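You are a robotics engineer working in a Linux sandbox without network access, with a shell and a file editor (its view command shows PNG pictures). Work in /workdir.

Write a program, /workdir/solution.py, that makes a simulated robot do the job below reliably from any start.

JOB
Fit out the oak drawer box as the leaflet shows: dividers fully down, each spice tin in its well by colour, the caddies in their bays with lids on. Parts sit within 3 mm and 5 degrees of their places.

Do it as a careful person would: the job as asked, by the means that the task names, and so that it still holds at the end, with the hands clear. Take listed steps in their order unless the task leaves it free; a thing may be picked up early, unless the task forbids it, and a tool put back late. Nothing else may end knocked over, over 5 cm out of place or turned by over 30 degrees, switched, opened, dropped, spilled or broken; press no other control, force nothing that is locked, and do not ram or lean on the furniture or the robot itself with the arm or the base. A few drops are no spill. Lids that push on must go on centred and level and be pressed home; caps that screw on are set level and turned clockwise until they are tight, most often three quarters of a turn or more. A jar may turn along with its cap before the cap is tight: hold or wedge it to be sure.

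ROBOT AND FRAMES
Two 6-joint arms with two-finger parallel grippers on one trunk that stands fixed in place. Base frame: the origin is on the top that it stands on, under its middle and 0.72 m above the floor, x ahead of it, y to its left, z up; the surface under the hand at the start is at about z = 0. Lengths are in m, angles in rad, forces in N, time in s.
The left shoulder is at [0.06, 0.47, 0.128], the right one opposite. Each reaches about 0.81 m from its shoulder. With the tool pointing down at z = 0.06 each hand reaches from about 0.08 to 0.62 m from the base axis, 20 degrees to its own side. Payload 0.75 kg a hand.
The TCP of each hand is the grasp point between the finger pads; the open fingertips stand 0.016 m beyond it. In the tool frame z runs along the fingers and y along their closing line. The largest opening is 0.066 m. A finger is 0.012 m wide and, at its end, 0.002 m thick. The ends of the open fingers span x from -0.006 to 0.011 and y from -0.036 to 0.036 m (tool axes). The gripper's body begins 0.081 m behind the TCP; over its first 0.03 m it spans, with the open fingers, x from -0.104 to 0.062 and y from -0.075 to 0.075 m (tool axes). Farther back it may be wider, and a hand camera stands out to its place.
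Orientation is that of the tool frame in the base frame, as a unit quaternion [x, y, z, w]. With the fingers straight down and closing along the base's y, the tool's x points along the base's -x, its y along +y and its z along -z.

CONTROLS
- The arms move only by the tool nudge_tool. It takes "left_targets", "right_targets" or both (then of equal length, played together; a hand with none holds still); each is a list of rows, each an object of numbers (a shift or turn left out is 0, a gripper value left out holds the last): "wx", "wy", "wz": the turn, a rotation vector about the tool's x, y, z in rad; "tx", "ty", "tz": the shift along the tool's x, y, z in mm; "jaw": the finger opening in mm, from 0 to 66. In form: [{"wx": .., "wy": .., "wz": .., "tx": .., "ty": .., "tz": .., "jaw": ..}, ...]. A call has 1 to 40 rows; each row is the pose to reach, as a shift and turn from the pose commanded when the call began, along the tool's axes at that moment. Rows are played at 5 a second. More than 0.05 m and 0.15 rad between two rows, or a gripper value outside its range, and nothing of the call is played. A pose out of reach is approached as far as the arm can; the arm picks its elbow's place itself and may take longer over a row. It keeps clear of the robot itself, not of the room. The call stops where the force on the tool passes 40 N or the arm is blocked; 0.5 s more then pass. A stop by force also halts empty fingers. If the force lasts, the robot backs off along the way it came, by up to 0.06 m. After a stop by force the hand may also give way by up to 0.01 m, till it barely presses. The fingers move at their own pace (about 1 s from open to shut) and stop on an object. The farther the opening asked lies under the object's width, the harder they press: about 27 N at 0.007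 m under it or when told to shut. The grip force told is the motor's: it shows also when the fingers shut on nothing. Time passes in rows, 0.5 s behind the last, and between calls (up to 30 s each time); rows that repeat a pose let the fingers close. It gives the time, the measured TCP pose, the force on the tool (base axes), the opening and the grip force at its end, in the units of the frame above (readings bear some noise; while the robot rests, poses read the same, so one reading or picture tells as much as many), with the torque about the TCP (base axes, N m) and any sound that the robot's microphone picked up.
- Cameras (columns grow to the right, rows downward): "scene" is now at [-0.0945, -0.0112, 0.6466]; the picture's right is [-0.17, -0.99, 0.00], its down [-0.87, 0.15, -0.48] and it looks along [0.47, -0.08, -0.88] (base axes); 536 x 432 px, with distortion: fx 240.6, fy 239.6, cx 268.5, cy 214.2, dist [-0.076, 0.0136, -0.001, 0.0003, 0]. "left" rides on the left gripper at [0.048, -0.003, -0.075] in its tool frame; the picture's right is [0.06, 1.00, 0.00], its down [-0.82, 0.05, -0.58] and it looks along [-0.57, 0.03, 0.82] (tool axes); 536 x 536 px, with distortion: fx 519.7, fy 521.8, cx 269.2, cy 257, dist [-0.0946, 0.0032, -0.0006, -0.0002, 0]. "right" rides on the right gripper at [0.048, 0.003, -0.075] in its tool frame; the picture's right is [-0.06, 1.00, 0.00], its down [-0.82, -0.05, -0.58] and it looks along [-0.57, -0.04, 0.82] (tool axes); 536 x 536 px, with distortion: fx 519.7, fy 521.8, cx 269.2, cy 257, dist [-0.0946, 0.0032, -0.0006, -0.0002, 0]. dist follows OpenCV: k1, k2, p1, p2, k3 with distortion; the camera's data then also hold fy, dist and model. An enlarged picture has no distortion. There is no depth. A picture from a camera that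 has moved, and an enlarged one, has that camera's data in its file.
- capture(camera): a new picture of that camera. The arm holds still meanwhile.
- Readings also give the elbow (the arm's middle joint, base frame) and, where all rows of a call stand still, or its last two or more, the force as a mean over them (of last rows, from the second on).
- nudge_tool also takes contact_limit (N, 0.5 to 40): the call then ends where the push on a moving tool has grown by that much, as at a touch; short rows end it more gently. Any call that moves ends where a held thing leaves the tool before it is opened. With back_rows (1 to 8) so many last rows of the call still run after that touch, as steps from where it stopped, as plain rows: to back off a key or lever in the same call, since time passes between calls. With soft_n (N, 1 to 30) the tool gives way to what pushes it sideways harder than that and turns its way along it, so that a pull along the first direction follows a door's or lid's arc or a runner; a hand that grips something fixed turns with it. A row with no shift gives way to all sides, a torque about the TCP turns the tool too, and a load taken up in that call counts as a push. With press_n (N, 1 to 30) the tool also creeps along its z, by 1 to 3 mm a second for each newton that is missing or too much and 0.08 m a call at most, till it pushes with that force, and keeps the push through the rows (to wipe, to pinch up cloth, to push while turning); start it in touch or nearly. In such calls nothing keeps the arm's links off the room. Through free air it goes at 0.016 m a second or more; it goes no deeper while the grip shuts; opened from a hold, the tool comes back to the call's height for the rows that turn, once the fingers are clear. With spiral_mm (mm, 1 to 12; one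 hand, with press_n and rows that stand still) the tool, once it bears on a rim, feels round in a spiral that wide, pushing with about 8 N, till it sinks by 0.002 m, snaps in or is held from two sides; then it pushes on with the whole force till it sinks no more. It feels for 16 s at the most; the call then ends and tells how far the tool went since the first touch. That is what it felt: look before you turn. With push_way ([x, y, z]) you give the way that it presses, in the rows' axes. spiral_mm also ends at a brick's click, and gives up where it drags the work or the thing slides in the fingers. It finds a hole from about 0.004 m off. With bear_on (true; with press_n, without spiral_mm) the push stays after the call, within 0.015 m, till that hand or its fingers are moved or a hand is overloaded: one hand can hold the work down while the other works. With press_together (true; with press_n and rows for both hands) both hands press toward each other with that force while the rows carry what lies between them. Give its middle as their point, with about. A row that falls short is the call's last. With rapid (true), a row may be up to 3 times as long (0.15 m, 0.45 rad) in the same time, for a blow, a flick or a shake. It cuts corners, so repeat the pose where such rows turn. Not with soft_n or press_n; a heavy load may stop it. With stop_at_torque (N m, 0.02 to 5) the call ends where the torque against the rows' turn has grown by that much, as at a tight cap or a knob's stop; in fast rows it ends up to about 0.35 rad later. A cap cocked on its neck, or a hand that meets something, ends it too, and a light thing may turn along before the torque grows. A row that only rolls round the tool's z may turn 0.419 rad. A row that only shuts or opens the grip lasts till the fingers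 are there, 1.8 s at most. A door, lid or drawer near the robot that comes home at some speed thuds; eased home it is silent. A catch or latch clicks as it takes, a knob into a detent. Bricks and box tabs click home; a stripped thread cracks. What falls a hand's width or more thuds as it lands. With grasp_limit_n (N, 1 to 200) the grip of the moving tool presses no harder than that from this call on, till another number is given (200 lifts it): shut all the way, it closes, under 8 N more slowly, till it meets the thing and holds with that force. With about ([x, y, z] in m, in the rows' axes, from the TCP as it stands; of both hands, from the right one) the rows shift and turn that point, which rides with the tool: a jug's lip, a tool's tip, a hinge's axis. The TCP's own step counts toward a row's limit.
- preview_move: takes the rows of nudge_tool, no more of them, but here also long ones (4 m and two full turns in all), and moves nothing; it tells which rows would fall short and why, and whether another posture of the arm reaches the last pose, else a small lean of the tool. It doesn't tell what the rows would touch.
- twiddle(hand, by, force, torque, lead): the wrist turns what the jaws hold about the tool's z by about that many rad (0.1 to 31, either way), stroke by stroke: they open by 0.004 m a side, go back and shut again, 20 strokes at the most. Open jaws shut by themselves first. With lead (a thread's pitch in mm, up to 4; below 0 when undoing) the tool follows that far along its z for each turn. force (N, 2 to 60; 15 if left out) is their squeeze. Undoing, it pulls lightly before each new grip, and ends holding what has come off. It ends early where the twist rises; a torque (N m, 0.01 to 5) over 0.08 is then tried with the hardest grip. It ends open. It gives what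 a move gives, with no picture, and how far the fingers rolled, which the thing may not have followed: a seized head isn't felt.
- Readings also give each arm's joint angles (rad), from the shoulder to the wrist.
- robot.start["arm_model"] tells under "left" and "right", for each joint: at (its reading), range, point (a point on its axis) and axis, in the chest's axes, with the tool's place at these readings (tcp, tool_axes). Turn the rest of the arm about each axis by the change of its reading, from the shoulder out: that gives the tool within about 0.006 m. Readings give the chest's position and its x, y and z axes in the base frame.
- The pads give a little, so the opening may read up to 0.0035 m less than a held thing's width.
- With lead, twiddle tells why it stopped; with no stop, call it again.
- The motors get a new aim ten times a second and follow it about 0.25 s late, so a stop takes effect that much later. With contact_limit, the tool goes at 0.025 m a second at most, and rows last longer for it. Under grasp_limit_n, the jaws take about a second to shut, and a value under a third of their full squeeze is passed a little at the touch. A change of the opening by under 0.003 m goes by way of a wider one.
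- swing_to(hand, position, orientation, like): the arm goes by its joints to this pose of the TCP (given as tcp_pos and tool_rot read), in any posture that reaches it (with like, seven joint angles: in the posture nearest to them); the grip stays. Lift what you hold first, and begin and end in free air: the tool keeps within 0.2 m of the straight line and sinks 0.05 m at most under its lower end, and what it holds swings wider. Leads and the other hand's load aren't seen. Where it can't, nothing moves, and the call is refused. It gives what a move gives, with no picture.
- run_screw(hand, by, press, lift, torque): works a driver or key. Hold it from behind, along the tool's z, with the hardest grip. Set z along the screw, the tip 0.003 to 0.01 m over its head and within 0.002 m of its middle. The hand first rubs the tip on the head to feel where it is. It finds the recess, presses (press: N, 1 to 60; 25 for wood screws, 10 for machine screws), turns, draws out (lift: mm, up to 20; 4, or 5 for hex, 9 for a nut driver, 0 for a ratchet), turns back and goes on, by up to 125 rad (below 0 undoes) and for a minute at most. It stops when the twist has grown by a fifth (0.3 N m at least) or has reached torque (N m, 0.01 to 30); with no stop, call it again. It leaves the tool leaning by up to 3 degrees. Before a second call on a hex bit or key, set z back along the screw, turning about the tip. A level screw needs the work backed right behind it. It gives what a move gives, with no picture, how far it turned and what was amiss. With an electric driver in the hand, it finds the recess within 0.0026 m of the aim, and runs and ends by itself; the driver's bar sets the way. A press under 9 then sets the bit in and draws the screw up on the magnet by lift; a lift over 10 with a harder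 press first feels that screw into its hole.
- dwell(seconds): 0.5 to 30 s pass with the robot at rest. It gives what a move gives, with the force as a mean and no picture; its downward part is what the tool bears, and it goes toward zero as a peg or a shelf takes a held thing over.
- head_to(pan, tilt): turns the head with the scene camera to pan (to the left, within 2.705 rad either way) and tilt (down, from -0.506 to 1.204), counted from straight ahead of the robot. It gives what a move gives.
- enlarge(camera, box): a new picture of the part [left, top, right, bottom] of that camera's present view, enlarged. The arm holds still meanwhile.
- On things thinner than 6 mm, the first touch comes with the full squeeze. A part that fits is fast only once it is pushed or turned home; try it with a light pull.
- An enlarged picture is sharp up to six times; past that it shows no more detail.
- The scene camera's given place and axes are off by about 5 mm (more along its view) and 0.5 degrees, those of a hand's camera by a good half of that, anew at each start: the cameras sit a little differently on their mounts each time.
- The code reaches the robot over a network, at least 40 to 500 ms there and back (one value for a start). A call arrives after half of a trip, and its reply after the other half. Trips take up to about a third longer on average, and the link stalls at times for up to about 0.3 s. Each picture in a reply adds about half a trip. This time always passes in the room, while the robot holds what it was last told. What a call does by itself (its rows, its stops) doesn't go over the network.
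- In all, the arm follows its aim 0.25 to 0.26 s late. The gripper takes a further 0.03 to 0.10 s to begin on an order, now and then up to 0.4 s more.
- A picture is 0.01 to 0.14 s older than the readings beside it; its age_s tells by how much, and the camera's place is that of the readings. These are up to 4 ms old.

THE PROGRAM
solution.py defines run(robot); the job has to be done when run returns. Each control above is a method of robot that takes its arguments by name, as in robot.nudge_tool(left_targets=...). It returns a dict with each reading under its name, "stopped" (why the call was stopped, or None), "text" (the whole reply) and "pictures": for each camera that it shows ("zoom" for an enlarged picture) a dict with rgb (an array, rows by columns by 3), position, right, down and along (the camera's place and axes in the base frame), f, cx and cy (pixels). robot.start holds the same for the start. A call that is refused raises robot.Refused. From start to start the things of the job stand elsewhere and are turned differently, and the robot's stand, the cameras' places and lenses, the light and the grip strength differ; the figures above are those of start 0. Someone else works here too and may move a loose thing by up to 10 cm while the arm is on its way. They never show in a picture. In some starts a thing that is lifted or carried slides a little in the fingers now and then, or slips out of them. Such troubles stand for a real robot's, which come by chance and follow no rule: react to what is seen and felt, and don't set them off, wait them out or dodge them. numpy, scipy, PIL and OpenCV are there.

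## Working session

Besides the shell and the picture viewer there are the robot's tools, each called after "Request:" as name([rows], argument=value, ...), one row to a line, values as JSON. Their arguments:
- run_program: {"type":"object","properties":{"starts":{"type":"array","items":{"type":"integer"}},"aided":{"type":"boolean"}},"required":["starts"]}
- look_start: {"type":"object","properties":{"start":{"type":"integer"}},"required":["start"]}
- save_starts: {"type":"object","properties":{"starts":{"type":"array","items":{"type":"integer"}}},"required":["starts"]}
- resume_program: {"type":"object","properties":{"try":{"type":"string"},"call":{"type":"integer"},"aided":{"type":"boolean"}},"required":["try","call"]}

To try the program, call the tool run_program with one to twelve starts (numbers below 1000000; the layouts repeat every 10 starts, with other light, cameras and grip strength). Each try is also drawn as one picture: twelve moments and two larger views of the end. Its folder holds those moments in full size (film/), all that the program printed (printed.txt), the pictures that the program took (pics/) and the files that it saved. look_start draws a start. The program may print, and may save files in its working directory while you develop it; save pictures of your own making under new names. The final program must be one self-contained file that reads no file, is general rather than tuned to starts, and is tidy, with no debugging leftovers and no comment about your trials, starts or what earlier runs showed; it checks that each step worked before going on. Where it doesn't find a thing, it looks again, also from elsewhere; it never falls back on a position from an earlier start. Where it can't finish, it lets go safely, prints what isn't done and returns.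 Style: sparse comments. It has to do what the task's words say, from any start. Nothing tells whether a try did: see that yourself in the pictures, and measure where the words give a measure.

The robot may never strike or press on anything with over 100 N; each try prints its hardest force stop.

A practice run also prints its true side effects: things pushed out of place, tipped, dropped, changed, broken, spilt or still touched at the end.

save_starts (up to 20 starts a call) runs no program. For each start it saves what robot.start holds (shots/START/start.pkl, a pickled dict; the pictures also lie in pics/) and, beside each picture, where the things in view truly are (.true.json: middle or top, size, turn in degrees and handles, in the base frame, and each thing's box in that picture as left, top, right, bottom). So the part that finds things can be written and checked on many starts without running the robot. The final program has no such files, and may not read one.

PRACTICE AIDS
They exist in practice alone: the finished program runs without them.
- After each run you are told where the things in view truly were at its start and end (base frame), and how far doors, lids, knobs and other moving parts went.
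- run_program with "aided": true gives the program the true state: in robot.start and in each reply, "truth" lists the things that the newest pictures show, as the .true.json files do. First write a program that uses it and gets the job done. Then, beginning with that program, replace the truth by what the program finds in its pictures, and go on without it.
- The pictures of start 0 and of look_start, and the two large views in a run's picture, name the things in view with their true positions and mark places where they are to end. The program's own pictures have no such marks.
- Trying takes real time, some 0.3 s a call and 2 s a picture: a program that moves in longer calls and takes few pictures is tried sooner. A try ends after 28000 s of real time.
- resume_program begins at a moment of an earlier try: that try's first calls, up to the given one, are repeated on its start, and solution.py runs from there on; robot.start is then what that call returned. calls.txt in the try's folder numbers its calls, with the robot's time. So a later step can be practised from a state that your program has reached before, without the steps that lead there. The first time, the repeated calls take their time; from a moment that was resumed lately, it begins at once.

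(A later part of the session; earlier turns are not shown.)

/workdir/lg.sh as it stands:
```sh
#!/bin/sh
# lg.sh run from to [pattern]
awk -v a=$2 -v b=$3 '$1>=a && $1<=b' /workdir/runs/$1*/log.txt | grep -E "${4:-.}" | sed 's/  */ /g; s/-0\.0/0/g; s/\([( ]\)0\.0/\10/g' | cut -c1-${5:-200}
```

```bash
cd /workdir && cat runs/031_start131/printed.txt | tail -30; grep -n "fell short\|out of reach" runs/031_start131/log.txt | head -8 | cut -c1-400; cat hooks.py | head -90
```

```text
black tin: let go for practice
white tin: it is not where it was
white tin: let go for practice
white tin: the left arm fell short
white tin: the left arm fell short
white tin: the left arm fell short
white tin: the left arm fell short
white tin: the left arm fell short
white tin: the left arm fell short
white tin: the left arm fell short
white tin: the left arm fell short
white tin: the left arm fell short
white tin: the left arm fell short
white tin: the left arm fell short
left arm: the left arm fell short
left arm: the left arm fell short
left arm: the left arm fell short
Not done: white tin, green tin, yellow tin, red tin, caddy 1, caddy 2, caddy 3, lid 1, lid 2, lid 3
real 1365 robot 893 pics 186 calls 410
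430: 397 TROUBLE white tin Trouble('the left arm fell short') ['(-10 82 136)', '(241 -470 270)']
432: 398 TROUBLE white tin Trouble('the left arm fell short') ['(-11 80 138)', '(241 -470 270)']
434: 399 TROUBLE white tin Trouble('the left arm fell short') ['(-11 80 138)', '(241 -470 270)']
436: 400 TROUBLE white tin Trouble('the left arm fell short') ['(-11 80 138)', '(241 -470 270)']
438: 401 TROUBLE white tin Trouble('the left arm fell short') ['(-11 80 139)', '(241 -470 270)']
440: 402 TROUBLE white tin Trouble('the left arm fell short') ['(-11 80 139)', '(241 -470 270)']
442: 403 TROUBLE white tin Trouble('the left arm fell short') ['(-11 80 139)', '(241 -470 270)']
444: 404 TROUBLE white tin Trouble('the left arm fell short') ['(-11 80 139)', '(241 -470 270)']


# ======================= development hooks
import time as _t, pickle as _pk, os as _os, traceback as _tb, copy as _cp
np.set_printoptions(precision=1,suppress=True,linewidth=220)
_S=dict(cap=(2800,14),n=0,t0=_t.time(),rt=0,truth={},log=None,world=None,pics=0,calls=0)
def LOG(*a):
    if _S['log'] is None: _S['log']=open('log.txt','w')
    print(f"{_S['calls']:4d}",*a,file=_S['log'],flush=True)
def _f(v,k=1000,p=1): return '('+' '.join(f'{x*k:.{p}f}' for x in np.ravel(v))+')'
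def _d(d): return _f(d[:3])+_f(d[3:],1/DEG)
class _Cap(BaseException): pass
class _Rec:
    def __init__(s,r): s.r=r; s.start=r.start; s.Refused=r.Refused
    def __getattr__(s,n):
        def f(**k):
            r=getattr(s.r,n)(**k); _S['calls']+=1; _S['rt']=r.get('time_s',_S['rt']); _S['pics']+=len(r.get('pictures') or ())
            if _t.time()-_S['t0']>_S['cap'][0] or _S.get('tr',0)>_S['cap'][1]: raise _Cap('dev cap')
            if 'out of reach' in r['text']: LOG('SHORT',[l for l in r['text'].split('\n') if 'out of reach' in l][0][-110:])
            if 'time_s' in r and 'left_ft_force' in r: _S['last']=r
            if r.get('truth'): _S['truth']=r['truth']
            if r.get('stopped'): LOG('STOPPED',r['stopped'])
            for l in r['text'].split('\n'):
                if any(w in l.lower() for w in('sound','heard','click','thud','microph')): LOG('SOUND',l[:150])
            return r
        return f
def _wrap(cls,name,before=None,after=None):
    old=getattr(cls,name)
    def f(self,*a,**k):
        x=before(self,*a,**k) if before else None
        r=old(self,*a,**k)
        if after: after(self,r,x,*a,**k)
        return r
    setattr(cls,name,f)
def _overlay(f):
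    ims=[]
    for v,(pic,_) in enumerate(f.views):
        im=np.zeros((536,536,3),np.uint8); im[:pic.height]=pic.rgb
        uv=f.uv+f.normal*(f.J@(f.u-f.origin))[:,None]
        for p,ok,n in zip(uv[f.view==v],f.agrees[f.view==v],f.names[f.view==v]):
            cv2.circle(im,tuple(np.rint(p).astype(int).tolist()),1,((0,255,0) if n in f.unknowns and n!='box' else (0,200,255)) if ok else (255,0,255),-1)
        ims.append(im)
    im=np.hstack(ims); cv2.putText(im,str(_S['n']),(3,16),0,.6,(255,255,0),2)
    cv2.imwrite(f"f{_S['n']:03d}.jpg",im[...,::-1],[1,88])
def _state(w):
    return dict(things={t.name:(t.parent and t.parent.name,t.local,t.done,t.host and t.host.name,t.seat,t.origin) for t in w.things()},arms={a.name:{k:_cp.deepcopy(getattr(a,k)) for k in('q','width','error','slack','camera')} for a in w.arms},tint=w.tint,head=w.head.cam)
def _pic(p): return dict(png=cv2.imencode('.jpg',p.rgb,[1,97])[1],cam=p.cam,focal=p.focal,centre=p.centre,dist=p.dist,tint=p.tint,carrier=p.carrier and p.carrier.name)
def _fit(w,f,t0,views,spreads,effort=1,**k):
    if len(views)==1 and not views[0].carrier and views[0].focal[0]<620 or _S.get('quiet'): return
    _S['n']+=1
    _pk.dump((_state(w),[_pic(v) for v in views],{x.name:s for x,s in spreads.items()},effort,_S['truth']),open(f"f{_S['n']:03d}.pkl",'wb'))
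    if f is None: LOG('   fit',_S['n'],'NONE'); return
    _overlay(f)
    o=[]
    for n,u in f.unknowns.items():
        d=gap(f.poses[n],u.T)
        o.append(n[:5]+(_d(d) if n!='box' else _f(d[:2])+_f(d[5:],1/DEG))+(''if n in('left','right') else '['+' '.join('%d:%.0f'%(f.support(n,v)[0],100*f.support(n,v)[1]) for v in range(len(views)))+' q%.0f]'%(100*f.quality(n))))
    LOG('   fit',_S['n'],' '.join(o),'%.1fs'%(_t.time()-t0))
_wrap(World,'fit',lambda *a,**k:_t.time(),_fit)
def _follow(a,r,x,path,jaw=None,rest=2,anchor=False,**k):
    if rest and VERBOSE: LOG('   ',a.name[0],'MOVE' if anchor else 'move',len(path),'err',_d(gap(a.at(),path[-1])),'q',_f(a.q-a.joints(path[-1]),p=0),'F',_f(_S['last'][a.name+'_ft_force'],1,0),'w%.1f'%(a.width*1e3))
_wrap(Arm,'follow',None,_follow)
_wrap(Arm,'grip',None,lambda a,r,x,jaw,*k:LOG('   ',a.name[0],'grip %.1f -> %.1f  %.0fN'%(jaw*1e3,a.width*1e3,_S['last'][a.name+'_grip_force'])))
def _gs(hold):
    a,g=hold; tip=apply(g.T,[PAD_X,0,TIP])*1e3; return f"{a.name[0].upper()}({tip[0]:.0f},{tip[1]:.0f},{tip[2]:.0f}|{math.degrees(math.asin(g.T[2,0])):.0f})"
_wrap(Planner,'plan',lambda s,*a:_t.time(),lambda s,r,t0,*a:LOG('PLAN',s.thing.name,_gs(r.first),'' if r.meeting is None else _f(r.meeting[:3,3],p=0)+'%.0f '%(yaw_of(r.meeting)/DEG)+_gs(r.last),'' if r.stop is None else 'STOP'+_f(r.stop[:3,3],p=0),'cost %.1f %.1fs'%(r.cost,_t.time()-t0),'real %.0f robot %.0f'%(_t.time()-_S['t0'],_S['rt'])))
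_wrap(Job,'recover',lambda j,thing,tr:_S.update(tr=_S.get('tr',0)+1) or LOG('TROUBLE',thing.name,repr(tr)[:120] if isinstance(tr,Trouble) else 'BUG('+''.join(_tb.format_exception(tr)),[_f(a.at()[:3,3],p=0) for a in j.world.arms]))
_wrap(Job,'pass_stage',None,lambda j,r,x,arm,thing,st,v:LOG('  STAGE',st.gate,'%.0f,%.0f'%v,'ok' if r else 'BLOCKED',_where(j,thing).split('est')[0]))
def _where(j,thing):
    if thing.seat is None or thing.local is None: return ''
    B_=inv(j.box.at()); s='off'+_d(gap(B_@thing.at(),B_@thing.ideal()))
    c=corners(thing.shape,thing.at()).mean(0); T=[t for t in _S['truth'] or () if np.linalg.norm(np.array(t['centre'])-c)<.02 and 'box' not in t['name']]; B=[t for t in _S['truth'] or () if 'box' in t['name']]
    if T and B:
        t=min(T,key=lambda t:np.linalg.norm(np.array(t['centre'])-c)); b=B[0]; G=shift(*b['centre'][:2],.002)@rz(b['yaw']*DEG)@shift(0,-.025)
        s+=' est-true'+_f(apply(B_,c)-apply(inv(G),t['centre']))
    return s
_wrap(Job,'measure',None,lambda j,r,x,arm,thing,*a,**k:LOG('  MEAS',_where(j,thing)))
_wrap(Job,'check',None,lambda j,r,x,things:[LOG('  CHECK',t.name,t.done,_where(j,t)) for t in things])
_wrap(Job,'go_home',None,lambda j,r,x,arm,thing:LOG('  STAGE 0 0,0','ok' if r else 'BLOCKED'))
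_wrap(Job,'press',lambda j,t:LOG('PRESS',t.name))
_wrap(Planner,'stroking',None,lambda p,r,*a:LOG('PLAN STROKE',r[0].name,_f(r[2].point,p=0),_f(r[2].way,p=0),r[2].depth))
def _bp(w,r,x,thing,views,seeds,spread,*a):
    _S['quiet']=False; LOG('  SEARCH',thing.name,len(seeds),_f(corners(thing.shape,thing.at()).mean(0),p=0),'q%.2f'%r); w.fit(views,{thing:spread(thing)},0)
_wrap(World,'best_pose',lambda *a:_S.update(quiet=True),_bp)
def _truth(w):
    o=[]
    for t in _S['truth'] or ():
        d=min(np.linalg.norm(corners(x.shape,x.at()).mean(0)-t['centre']) for x in w.things())
        if d>.016 and 'box' not in t['name']: o.append(t['name']+_f(t['centre'],p=0)+_f(t['foot_top_z'],p=0)+'%.0f'%(d*1e3))
    return ' UNEXPLAINED '+' '.join(o) if o else ''
```

```bash
cd /workdir && cat src/a_geom.py src/c_parts.py
```

```text
import copy
import math
from collections import namedtuple

import cv2
import numpy as np
from scipy.spatial import ConvexHull

MM = 0.001
DEG = math.pi / 180


# ---------------------------------------------------------------- poses

def rot(v):
    return cv2.Rodrigues(np.asarray(v, float))[0]


def rotvec(R):
    w = np.array([R[2, 1] - R[1, 2], R[0, 2] - R[2, 0], R[1, 0] - R[0, 1]]) / 2
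    s, c = np.linalg.norm(w), (R[0, 0] + R[1, 1] + R[2, 2] - 1) / 2
    if c < -0.9:
        return cv2.Rodrigues(np.ascontiguousarray(R[:3, :3]))[0].ravel()
    return w if s < 1e-12 else w * math.atan2(s, c) / s


def pose(p=(0, 0, 0), R=None):
    T = np.eye(4)
    T[:3, 3] = p
    if R is not None:
        T[:3, :3] = R
    return T


def shift(x=0.0, y=0.0, z=0.0):
    return pose((x, y, z))


def turn(axis, a):
    i, j = (axis + 1) % 3, (axis + 2) % 3
    T = np.eye(4)
    T[i, i] = T[j, j] = math.cos(a)
    T[j, i] = math.sin(a)
    T[i, j] = -T[j, i]
    return T


def rx(a):
    return turn(0, a)


def ry(a):
    return turn(1, a)


def rz(a):
    return turn(2, a)


def inv(T):
    return pose(-T[:3, :3].T @ T[:3, 3], T[:3, :3].T)


def apply(T, P):
    return np.asarray(P) @ T[:3, :3].T + T[:3, 3]


def moved(T, d):
    """T shifted by d[:3] and turned about its own origin by d[3:], both in its parent's axes."""
    return pose(T[:3, 3] + d[:3], rot(d[3:]) @ T[:3, :3])


def gap(A, B):
    """The d for which moved(B, d) is A."""
    return np.r_[A[:3, 3] - B[:3, 3], rotvec(A[:3, :3] @ B[:3, :3].T)]


def apart(A, B):
    d = gap(A, B)
    return np.linalg.norm(d[:3]), np.linalg.norm(d[3:])


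def yaw_of(T):
    return math.atan2(T[1, 0] - T[0, 1], T[0, 0] + T[1, 1])


def wrap(a, period=2 * math.pi):
    return (a + period / 2) % period - period / 2


def from_quat(q):
    q = np.asarray(q, float) / np.linalg.norm(q)
    s = np.linalg.norm(q[:3])
    return rot(q[:3] / max(s, 1e-12) * 2 * math.atan2(s, q[3]))


def to_quat(T):
    v = rotvec(T[:3, :3])
    a = np.linalg.norm(v)
    return [float(x) for x in np.r_[v / max(a, 1e-12) * math.sin(a / 2), math.cos(a / 2)]]


# ---------------------------------------------------------------- arm kinematics

UPPER, UPPER_LEAN, FORE, HAND = 0.30585, 0.19595, 0.3, 0.1998
Q_LOW = np.array([-3.05, -1.81, 0.30, -3.05, 0.0, -3.05])
Q_HIGH = np.array([3.05, 1.22, 3.10, 3.05, 2.19, 3.05])
SHOULDER = {"left": np.array([0.06, 0.47, 0.128]), "right": np.array([0.06, -0.47, 0.128])}


def links(side, q):
    """Frames at the shoulder, elbow, wrist (before and after its bend) and TCP."""
    a = pose(SHOULDER[side]) @ rz(q[0]) @ ry(q[1] + UPPER_LEAN)
    b = a @ shift(z=UPPER) @ ry(q[2] - UPPER_LEAN)
    c = b @ shift(z=FORE) @ rz(q[3])
    d = c @ ry(q[4])
    return a, b, c, d, d @ shift(z=HAND) @ rz(q[5])


def forward(side, q):
    return links(side, q)[-1]


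def jacobian(side, q):
    a, b, c, d, e = links(side, q)
    axes = np.array([(0, 0, 1), a[:3, 1], b[:3, 1], c[:3, 2], c[:3, 1], d[:3, 2]])
    at = np.array([T[:3, 3] for T in (a, a, b, c, c, c)])
    return np.r_[np.cross(axes, e[:3, 3] - at).T, axes.T]


def inverse(side, T):
    """Joint angles (elbow up) for a TCP pose, or None if it is out of reach."""
    w = T[:3, 3] - HAND * T[:3, 2] - SHOULDER[side]
    r = math.hypot(w[0], w[1])
    c = (r * r + w[2] ** 2 - UPPER ** 2 - FORE ** 2) / (2 * UPPER * FORE)
    if abs(c) >= 1:
        return None
    bend = math.acos(c)
    lean = math.atan2(r, w[2]) - math.atan2(FORE * math.sin(bend), UPPER + FORE * c)
    waist = math.atan2(w[1], w[0])
    R = (rz(waist) @ ry(lean + bend))[:3, :3].T @ T[:3, :3]
    return np.array([waist, lean - UPPER_LEAN, bend + UPPER_LEAN, math.atan2(R[1, 2], R[0, 2]),
                     math.acos(min(1.0, max(-1.0, R[2, 2]))), math.atan2(R[2, 1], -R[2, 0])])


# ---------------------------------------------------------------- the kit (origin under the middle, long axis y)

GROOVES, SLOT_Y, FLOOR, RIM, WELL_PITCH = (-66.5, 0.0, 66.5), 23.5, 8, 62, 46


def box_shape():
    """The green front is at +y."""
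    s = Shape().block((-141, 141), (-130, 130), (0, FLOOR)).block((-148, 148), (130, 148), (0, 74), True)
    s.block((-141, -133), (-130, 130), (0, RIM)).block((129, 141), (-130, 130), (0, RIM))
    s.block((-141, 141), (-130, -122), (0, RIM)).block((-141, 141), (122, 130), (0, RIM))
    s.path((-141, 130, 0), (-141, -130, 0), (141, -130, 0), (141, 130, 0))
    s.frame((-141, 141), (-130, 130), RIM).posts((-141, 141), (-130, 130), (0, RIM))
    s.posts((-129, 129), (-118, 118), (FLOOR, RIM))
    for z in (FLOOR, RIM):
        s.path((129, -118, z), (129, 118, z))

    def grooved_wall(at, half, grooves):
        cuts = [-half, *grooves, half]
        for a, b in zip(cuts, cuts[1:]):
            i, j = a in grooves, b in grooves
            s.block(*zip(at(a + 4.3 * i, 0, 0), at(b - 4.3 * j, 5, RIM)))
            s.path(at(a + 5.6 * i, 0, RIM), at(b - 5.6 * j, 0, RIM))
            s.path(at(a + 4.3 * i, 0, FLOOR), at(b - 4.3 * j, 0, FLOOR))
        for g in grooves:
            s.path(at(g - 5.6, 0, RIM), at(g - 5.6, 4, RIM), at(g + 5.6, 4, RIM), at(g + 5.6, 0, RIM))
            for side in (-4.3, 4.3):
                for depth in (0, 4):
                    s.path(at(g + side, depth, FLOOR), at(g + side, depth, RIM - 4))

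    grooved_wall(lambda a, depth, z: (a, 118 + depth, z), 129, GROOVES)
    grooved_wall(lambda a, depth, z: (a, -118 - depth, z), 129, GROOVES)
    grooved_wall(lambda a, depth, z: (-129 - depth, a, z), 118, (SLOT_Y,))
    return s


def dark_shape():
    a, b = SLOT_Y - 4.4, SLOT_Y + 4.4
    s = Shape().block((-1, 4), (-121.5, 121.5), (0, 40))
    s.block((-4, 4), (-121.5, a), (0, 40)).block((-4, 4), (b, 121.5), (0, 40))
    outline = [(-4, -121.5), (-4, a), (-1, a), (-1, b), (-4, b), (-4, 121.5), (4, 121.5), (4, -121.5), (-4, -121.5)]
    for z in (0, 40):
        s.path(*[(x, y, z) for x, y in outline])
    return s.posts((-4, 4), (-121.5, 121.5), (0, 40)).posts((-4,), (a, b), (0, 40))


def board(s, outline):
    for x in (-4, 4):
        s.path(*[(x, y, z) for y, z in outline + outline[:1]])
    for y, z in outline:
        if z in (0, 40):
            s.path((-4, y, z), (4, y, z))
    return s


def twin_shape():
    s = Shape().block((-4, 4), (-99.25, 98.25), (0, 19.5))
    for y in ((-99.25, -37.65), (-28.85, 28.85), (37.65, 98.25)):
        s.block((-4, 4), y, (0, 40))
    notch = [(-5.5, 40), (-4.4, 37), (-4.4, 19.5), (4.4, 19.5), (4.4, 37), (5.5, 40)]
    slots = [(c + y, z) for c in (-33.25, 33.25) for y, z in notch]
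    return board(s, [(-99.25, 0), (-99.25, 40)] + slots + [(98.25, 40), (98.25, 0)])


def cross_shape():
    a, b = SLOT_Y - 4.4, SLOT_Y + 4.4
    s = Shape().block((-4, 4), (-121.5, 121.5), (20.5, 40))
    s.block((-4, 4), (-121.5, a), (0, 40)).block((-4, 4), (b, 121.5), (0, 40))
    return board(s, [(-121.5, 0), (-121.5, 40), (121.5, 40), (121.5, 0), (b, 0), (b, 20.5), (a, 20.5), (a, 0)])


def rack_shape():
    s = Shape().block((-28, 28), (-117, 117), (0, 22), True)
    for y in np.arange(-2, 3) * WELL_PITCH:
        s.hole(y, 20.7).ring(20.7, 22, y).ring(20.7, 0, y)
    return s


def caddy_shape():
    s = Shape().block((-28, 28), (-44, 44), (0, 5))
    for k in (-1, 1):
        s.block((23 * k, 28 * k), (-44, 44), (0, 54)).block((-28, 28), (39 * k, 44 * k), (0, 54))
    s.frame((-28, 28), (-44, 44), 0).frame((-28, 28), (-44, 44), 54).posts((-28, 28), (-44, 44), (0, 54))
    return s.frame((-23, 23), (-39, 39), 54)


def lid_shape():
    s = Shape().block((-28, 28), (-44, 44), (6, 10.4), True).block((-22, 22), (-38, 38), (0, 6))
    return s.rod(7, (10.4, 25)).ring(6.5, 25.7)


SHAPES = {
    "box": box_shape(), "dark": dark_shape(), "twin": twin_shape(), "cross": cross_shape(), "rack": rack_shape(),
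    "tin": Shape().rod(20, (0, 60)).ring(20, 0).ring(20, 60), "caddy": caddy_shape(), "lid": lid_shape(),
    "stand": Shape().block((-80, 80), (-99, -79), (0, 18), True).block((-80, 80), (79, 99), (0, 18), True),
}
CLOSE_UP = {**SHAPES, "tin": Shape().ring(20, 47.3)}  # the seam of a tin's cap tells its top
HANDLE = Shape().block((-55, 55), (148, 182), (0, 50))
STAND_SLOTS = {"dark divider": 60, "twin divider": 20, "cross divider 1": -20, "cross divider 2": -60}
TIN_COLOURS = ("black", "white", "green", "yellow", "red")

# Places in the box's frame, as the leaflet shows them.
BAYS = [shift(x * MM, 72.75 * MM, FLOOR * MM) for x in (-99.75, -33.25, 33.25)]
PLACES = {
    "dark": [shift(GROOVES[2] * MM, 0, FLOOR * MM)],
    "twin": [shift(-33.25 * MM, SLOT_Y * MM, FLOOR * MM) @ rz(-math.pi / 2)],
    "cross": [shift(x * MM, 0, FLOOR * MM) for x in GROOVES[:2]],
    "rack": [shift(99.75 * MM, 0, FLOOR * MM)],
    "tin": [shift(99.75 * MM, k * WELL_PITCH * MM, FLOOR * MM) for k in (2, 1, 0, -1, -2)],
    "caddy": BAYS,
}

# Log red/green, blue/green and brightness against the worktop: mean and spread.
COLOURS = {
    "oak": ((0.07, -0.12, -0.25), (0.10, 0.14, 0.60)), "brown": ((0.10, 0.04, -0.95), (0.09, 0.12, 0.40)),
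    "black": ((-0.11, 0.20, -0.95), (0.09, 0.14, 0.40)), "white": ((-0.13, 0.19, 0.30), (0.09, 0.12, 0.35)),
    "green": ((-0.52, -0.18, -0.55), (0.20, 0.20, 0.50)), "yellow": ((0.07, -0.82, -0.12), (0.15, 0.28, 0.50)),
    "red": ((0.68, 0.14, -0.60), (0.28, 0.20, 0.50)),
}


# ---------------------------------------------------------------- the robot's solids

TIP = 16.2 * MM


def finger_shape(k):
    tip = [(-1.5, 0, 16.2), (8.5, 0, 16.2), (8.5, 1.5 * k, 16.2), (-1.5, 1.5 * k, 16.2)]
    waist = [(-20, 5.1 * k, -35), (18.3, 5.1 * k, -35), (18.3, 25.3 * k, -35), (-20, 25.3 * k, -35)]
    root = [(x, y * k, z) for x, z in ((-24, -48), (30, -46), (-18, -75), (18, -75)) for y in (7, 27)]
    s = Shape().wedge(tip + waist).wedge(waist + root).path(*tip[:2])
    for a, b in zip(tip, waist):
        s.path(a, b)
    return s


FINGERS = {k: finger_shape(k) for k in (-1, 1)}
PALM = (Shape().block((-20, 20), (-75, 75), (-98, -74)).block((-30, 30), (-40, 40), (-100, -81))
        .block((-36, 20), (-22, 22), (-140, -95)).block((-22, 22), (-25, 25), (-218, -140))
        .block((-111, -63), (-21, 21), (-134, -95)).block((-70, -30), (-10, 10), (-138, -112)))
LENS = Shape().block((42, 63), (-11, 11), (-92, -72)).block((20, 50), (-4, 4), (-92, -82))
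FOREARM = Shape().block((-20, 20), (-25, 25), (-25, 315)).block((-22, 38), (-27, 27), (120, 235))
UPPER_ARM = Shape().block((-45, 22), (-40, 40), (-30, 325))
ARM_BASE = Shape().rod(105, (0, 12)).rod(72, (0, 85)).rod(58, (0, 150))
KEEP_OUT = Shape().rod(113, (0, 86))  # the arm does not go this near its own base
POLE = Shape().rod(48, (0, 25)).rod(24, (0, 600))
HAND_CAMERA = {"left": pose(np.array([47.39, -2.86, -74.13]) * MM, rot([-0.4901, -0.4620, 1.4592])),
               "right": pose(np.array([47.65, 2.98, -74.99]) * MM, rot([-0.4687, -0.4981, 1.5744]))}
```

```bash
cd /workdir && ./lg.sh 031_start131 372 402 . 260; sed -n '392,402p' runs/031_start131/calls.txt | cut -c1-300; ls runs/031_start131 | head -20
```

```text
 373 fit 147 white(-0.6 0.5 0.8)(-0.3 0.6 0.5)[57:98 64:91 q74] right(0.2 0.4 -0.7)(0.1 -0.1 -0.1) yello(-0.3 0.1 0.1)(0 0 0)[11:100 67:93 q72] green(0.7 0.3 0)(0 0 0)[58:88 9:89 q61] lid 3(0.4 0.4 0)(0 0 0)[35:77 6:100 q55] 0.3s
 373 fit 148 white(-0.4 0.2 1.6)(-0.3 0.7 0.4)[57:96 63:90 q73] right(0.2 0.5 -0.6)(0.1 -0.1 -0.1) yello(-0.3 0.1 0)(0 0 0)[11:100 67:91 q72] lid 2(0.1 0.1 0)(0 0 0)[0:0 38:95 q68] green(0.8 0.4 0)(0 0 0)[58:88 9:89 q62] 0.2s
 373 WAYS white tin [44, -39] turned 0
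 373 fit 149 white(0.1 -0.5 0.4)(0 0 0.2)[57:98 64:80 q72] right(0.1 -0.1 -0.9)(0 -0.1 0) yello(-0.2 0 0)(0 0 0)[12:75 66:89 q68] green(0.5 0 -0.1)(0 0 0)[58:88 9:100 q61] lid 3(0.3 0.1 0)(0 0 0.1)[36:75 6:100 q55] 0.2s
 374 r move 4 err (0.2 1.3 0.5)(-0.1 -0.1 0.1) q (6 -0 -2 -0 2 3) F (-1 -0 -0) w61.6
 375 r move 4 err (0.3 -0.7 1.1)(-0.1 0 -0.2) q (-3 -2 -2 -1 5 1) F (-1 -1 0) w61.6
 376 r grip 28.0 -> 38.2 26N
 379 r MOVE 48 err (-1.6 0.1 2.4)(0 0.2 0.2) q (2 0 -8 2 9 0) F (-1 -3 -1) w38.2
 382 fit 150 right(1.6 -1.0 -1.4)(-0.2 0 0.1) left(-0.2 0.3 0)(0 0 -0.1) white(0.5 0 0.5)(0 0.2 0)[96:83 29:93 10:100 q64] box(0.1 -0.2)(0)[22:100 41:88 102:96 q73] rack(0 0 0)(0 0 0)[0:0 0:0 0:0 q0] 1.1s
 382 MEAS off(-302.8 -231.0 35.9)(66.1 97.0 -115.5) est-true(1.6 -1.7 -1.0)
 383 r move 7 err (0.5 0.1 2.3)(0.3 0 0) q (-1 -6 3 1 -2 -2) F (0 1 -0) w38.2
 385 r grip 45.0 -> 45.2 0N
 387 r move 63 err (1.1 -0.5 -0.2)(-0.1 -0.1 -0.1) q (-0 2 -1 -0 -4 -0) F (2 -0 2) w45.2
 388 r grip 66.0 -> 66.0 0N
 388 PLAN white tin L(-3,0,49|-55) cost 6.2 3.1s real 1302 robot 852
 391 l MOVE 34 err (-0.5 0.2 -0.3)(-0.1 -0.2 -0.1) q (-4 1 1 4 1 -4) F (-2 -0 -1) w66.0
 393 fit 151 white(-0.7 -0.6 -1.4)(-0.1 -0.1 -0.2)[54:96 75:87 q71] left(-1.1 -1.2 1.4)(-0.2 -0.2 -0.1) caddy(0 0 0)(0 0 0)[0:0 0:0 q0] caddy(0 0 0)(0 0 0)[0:0 0:0 q0] caddy(0 0 0)(0 0 0)[0:0 0:0 q0] 0.4s
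 393 fit 152 white(-0.7 -0.5 -1.5)(-0.1 -0.1 -0.2)[54:94 75:87 q71] left(-1.1 -1.2 1.5)(-0.2 -0.2 -0.1) caddy(0 0 0)(0 0 0)[0:0 0:0 q0] caddy(0 0 0)(0 0 0)[0:0 0:0 q0] caddy(0 0 0)(0 0 0)[0:0 0:0 q0] 0.2s
 393 WAYS white tin [60, -42] turned 0
 393 fit 153 white(-0.2 -0.2 -0.2)(0 0 0)[55:96 75:84 q70] left(-1.2 -1.4 2.1)(-0.2 -0.2 -0.1) caddy(0 0 0)(0 0 0)[0:0 0:0 q0] caddy(0 0 0)(0 0 0)[0:0 0:0 q0] caddy(0 0 0)(0 0 0)[0:0 0:0 q0] 0.1s
 394 l move 4 err (0.8 -0.1 0.3)(-0.1 0 0) q (2 -2 1 2 -1 -0) F (2 2 -0) w62.0
 395 l move 5 err (0.6 -0.1 0.9)(-0.1 -0.2 0.1) q (0 -2 0 3 3 -2) F (1 1 -1) w62.0
 396 l grip 28.0 -> 38.2 26N
 397 SHORT ed as far as the arm can: row 24 (row 24: the arm would meet the robot's body; short by 004 m and 035 rad)
 397 TROUBLE white tin Trouble('the left arm fell short') ['(-10 82 136)', '(241 -470 270)']
 398 SHORT ched as far as the arm can: row 1 (row 1: the arm would meet the robot's body; short by 013 m and 017 rad)
 398 TROUBLE white tin Trouble('the left arm fell short') ['(-11 80 138)', '(241 -470 270)']
 399 SHORT ched as far as the arm can: row 1 (row 1: the arm would meet the robot's body; short by 016 m and 017 rad)
 399 TROUBLE white tin Trouble('the left arm fell short') ['(-11 80 138)', '(241 -470 270)']
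 400 SHORT ched as far as the arm can: row 1 (row 1: the arm would meet the robot's body; short by 014 m and 017 rad)
 400 TROUBLE white tin Trouble('the left arm fell short') ['(-11 80 138)', '(241 -470 270)']
 401 SHORT ched as far as the arm can: row 1 (row 1: the arm would meet the robot's body; short by 015 m and 017 rad)
 401 TROUBLE white tin Trouble('the left arm fell short') ['(-11 80 139)', '(241 -470 270)']
 402 SHORT ched as far as the arm can: row 1 (row 1: the arm would meet the robot's body; short by 015 m and 017 rad)
 402 TROUBLE white tin Trouble('the left arm fell short') ['(-11 80 139)', '(241 -470 270)']
392 863.3 s capture
393 863.8 s enlarge
394 866.7 s nudge_tool
395 869.1 s nudge_tool
396 870.9 s nudge_tool
397 876.6 s nudge_tool
398 877.7 s nudge_tool
399 878.7 s nudge_tool
400 879.8 s nudge_tool
401 880.9 s nudge_tool
402 881.9 s nudge_tool
calls.txt
f001.jpg
f001.pkl
f002.jpg
f002.pkl
f003.jpg
f003.pkl
f004.jpg
f004.pkl
f005.jpg
f005.pkl
f006.jpg
f006.pkl
f007.jpg
f007.pkl
f008.jpg
f008.pkl
f009.jpg
f009.pkl
f010.jpg
```

```bash
cd /workdir && grep -n "TROUBLE\|SHORT\|STOPPED" runs/031_start133/log.txt | cut -c1-250; echo; grep -n "TROUBLE\|SHORT\|STOPPED" runs/031_start138/log.txt | cut -c1-250; echo; grep -h "SHORT" runs/03[01]*/log.txt | cut -c1-200 | awk '{$1="";print}' | sed 's/[0-9.]\+/N/g' | sort | uniq -c
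```

```text
203: 240 TROUBLE black tin Dropped('let go for practice') ['(239 471 269)', '(337 -331 175)']
295: 317 TROUBLE white tin Dropped('let go for practice') ['(239 471 270)', '(406 -438 169)']
464: 507 TROUBLE caddy 3 Dropped('let go for practice') ['(276 524 162)', '(240 -469 271)']
506: 536 SHORT oached as far as the arm can: row 3 (row 3: the arm would meet the robot's body; short by 0.008 m and 0.0 rad)
507: 536 TROUBLE caddy 3 Trouble('the left arm fell short') ['(208 547 71)', '(240 -469 271)']
520: 550 SHORT oached as far as the arm can: row 3 (row 3: the arm would meet the robot's body; short by 0.006 m and 0.0 rad)
521: 550 TROUBLE caddy 3 Trouble('the left arm fell short') ['(208 545 70)', '(240 -469 271)']
534: 564 SHORT oached as far as the arm can: row 3 (row 3: the arm would meet the robot's body; short by 0.008 m and 0.0 rad)
535: 564 TROUBLE caddy 3 Trouble('the left arm fell short') ['(208 547 71)', '(240 -469 271)']
544: 575 TROUBLE caddy 3 Stuck('no way to grip it') ['(240 470 269)', '(240 -469 271)']
653: 671 TROUBLE lid 1 Dropped('let go for practice') ['(240 471 270)', '(494 -326 121)']
669: 688 TROUBLE lid 1 Trouble('the grip missed') ['(240 471 270)', '(501 -332 30)']

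223: 260 TROUBLE black tin Lost('it is not where it was') ['(241 470 269)', '(240 -476 113)']
265: 308 TROUBLE white tin Dropped('let go for practice') ['(242 470 269)', '(249 -125 129)']
389: 400 TROUBLE yellow tin Dropped('let go for practice') ['(242 469 268)', '(255 -76 168)']
463: 430 TROUBLE yellow tin Stuck('no way to grip it') ['(242 469 269)', '(241 -471 270)']
523: 460 STOPPED stopped (right hand): the held thing left the tool; the commanded pose is now the measured one
524: 460 TROUBLE yellow tin Dropped('stopped (right hand): the held thing left the tool') ['(242 469 269)', '(177 96 68)']
633: 549 TROUBLE caddy 1 Dropped('let go for practice') ['(574 222 153)', '(240 -470 271)']
744: 669 STOPPED stopped in row 28 (left hand): the force on the tool passed its limit at 45 N (the readings are from after the stop); the commanded pose is now the measured one
745: 669 TROUBLE caddy 3 Blocked('stopped in row 28 (left hand): the force on the tool passed its limit at 45 N (the readings are from after the  ['(45 42 155)', '(240 -470 271)']
791: 727 TROUBLE lid 1 Dropped('let go for practice') ['(238 473 271)', '(522 -436 140)']

     13  SHORT ched as far as the arm can: row N (row N: the arm would meet the robot's body; short by N m and N rad)
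      1  SHORT ed as far as the arm can: row N (row N: the arm would meet the robot's body; short by N m and N rad)
      3  SHORT oached as far as the arm can: row N (row N: the arm would meet the robot's body; short by N m and N rad)
```

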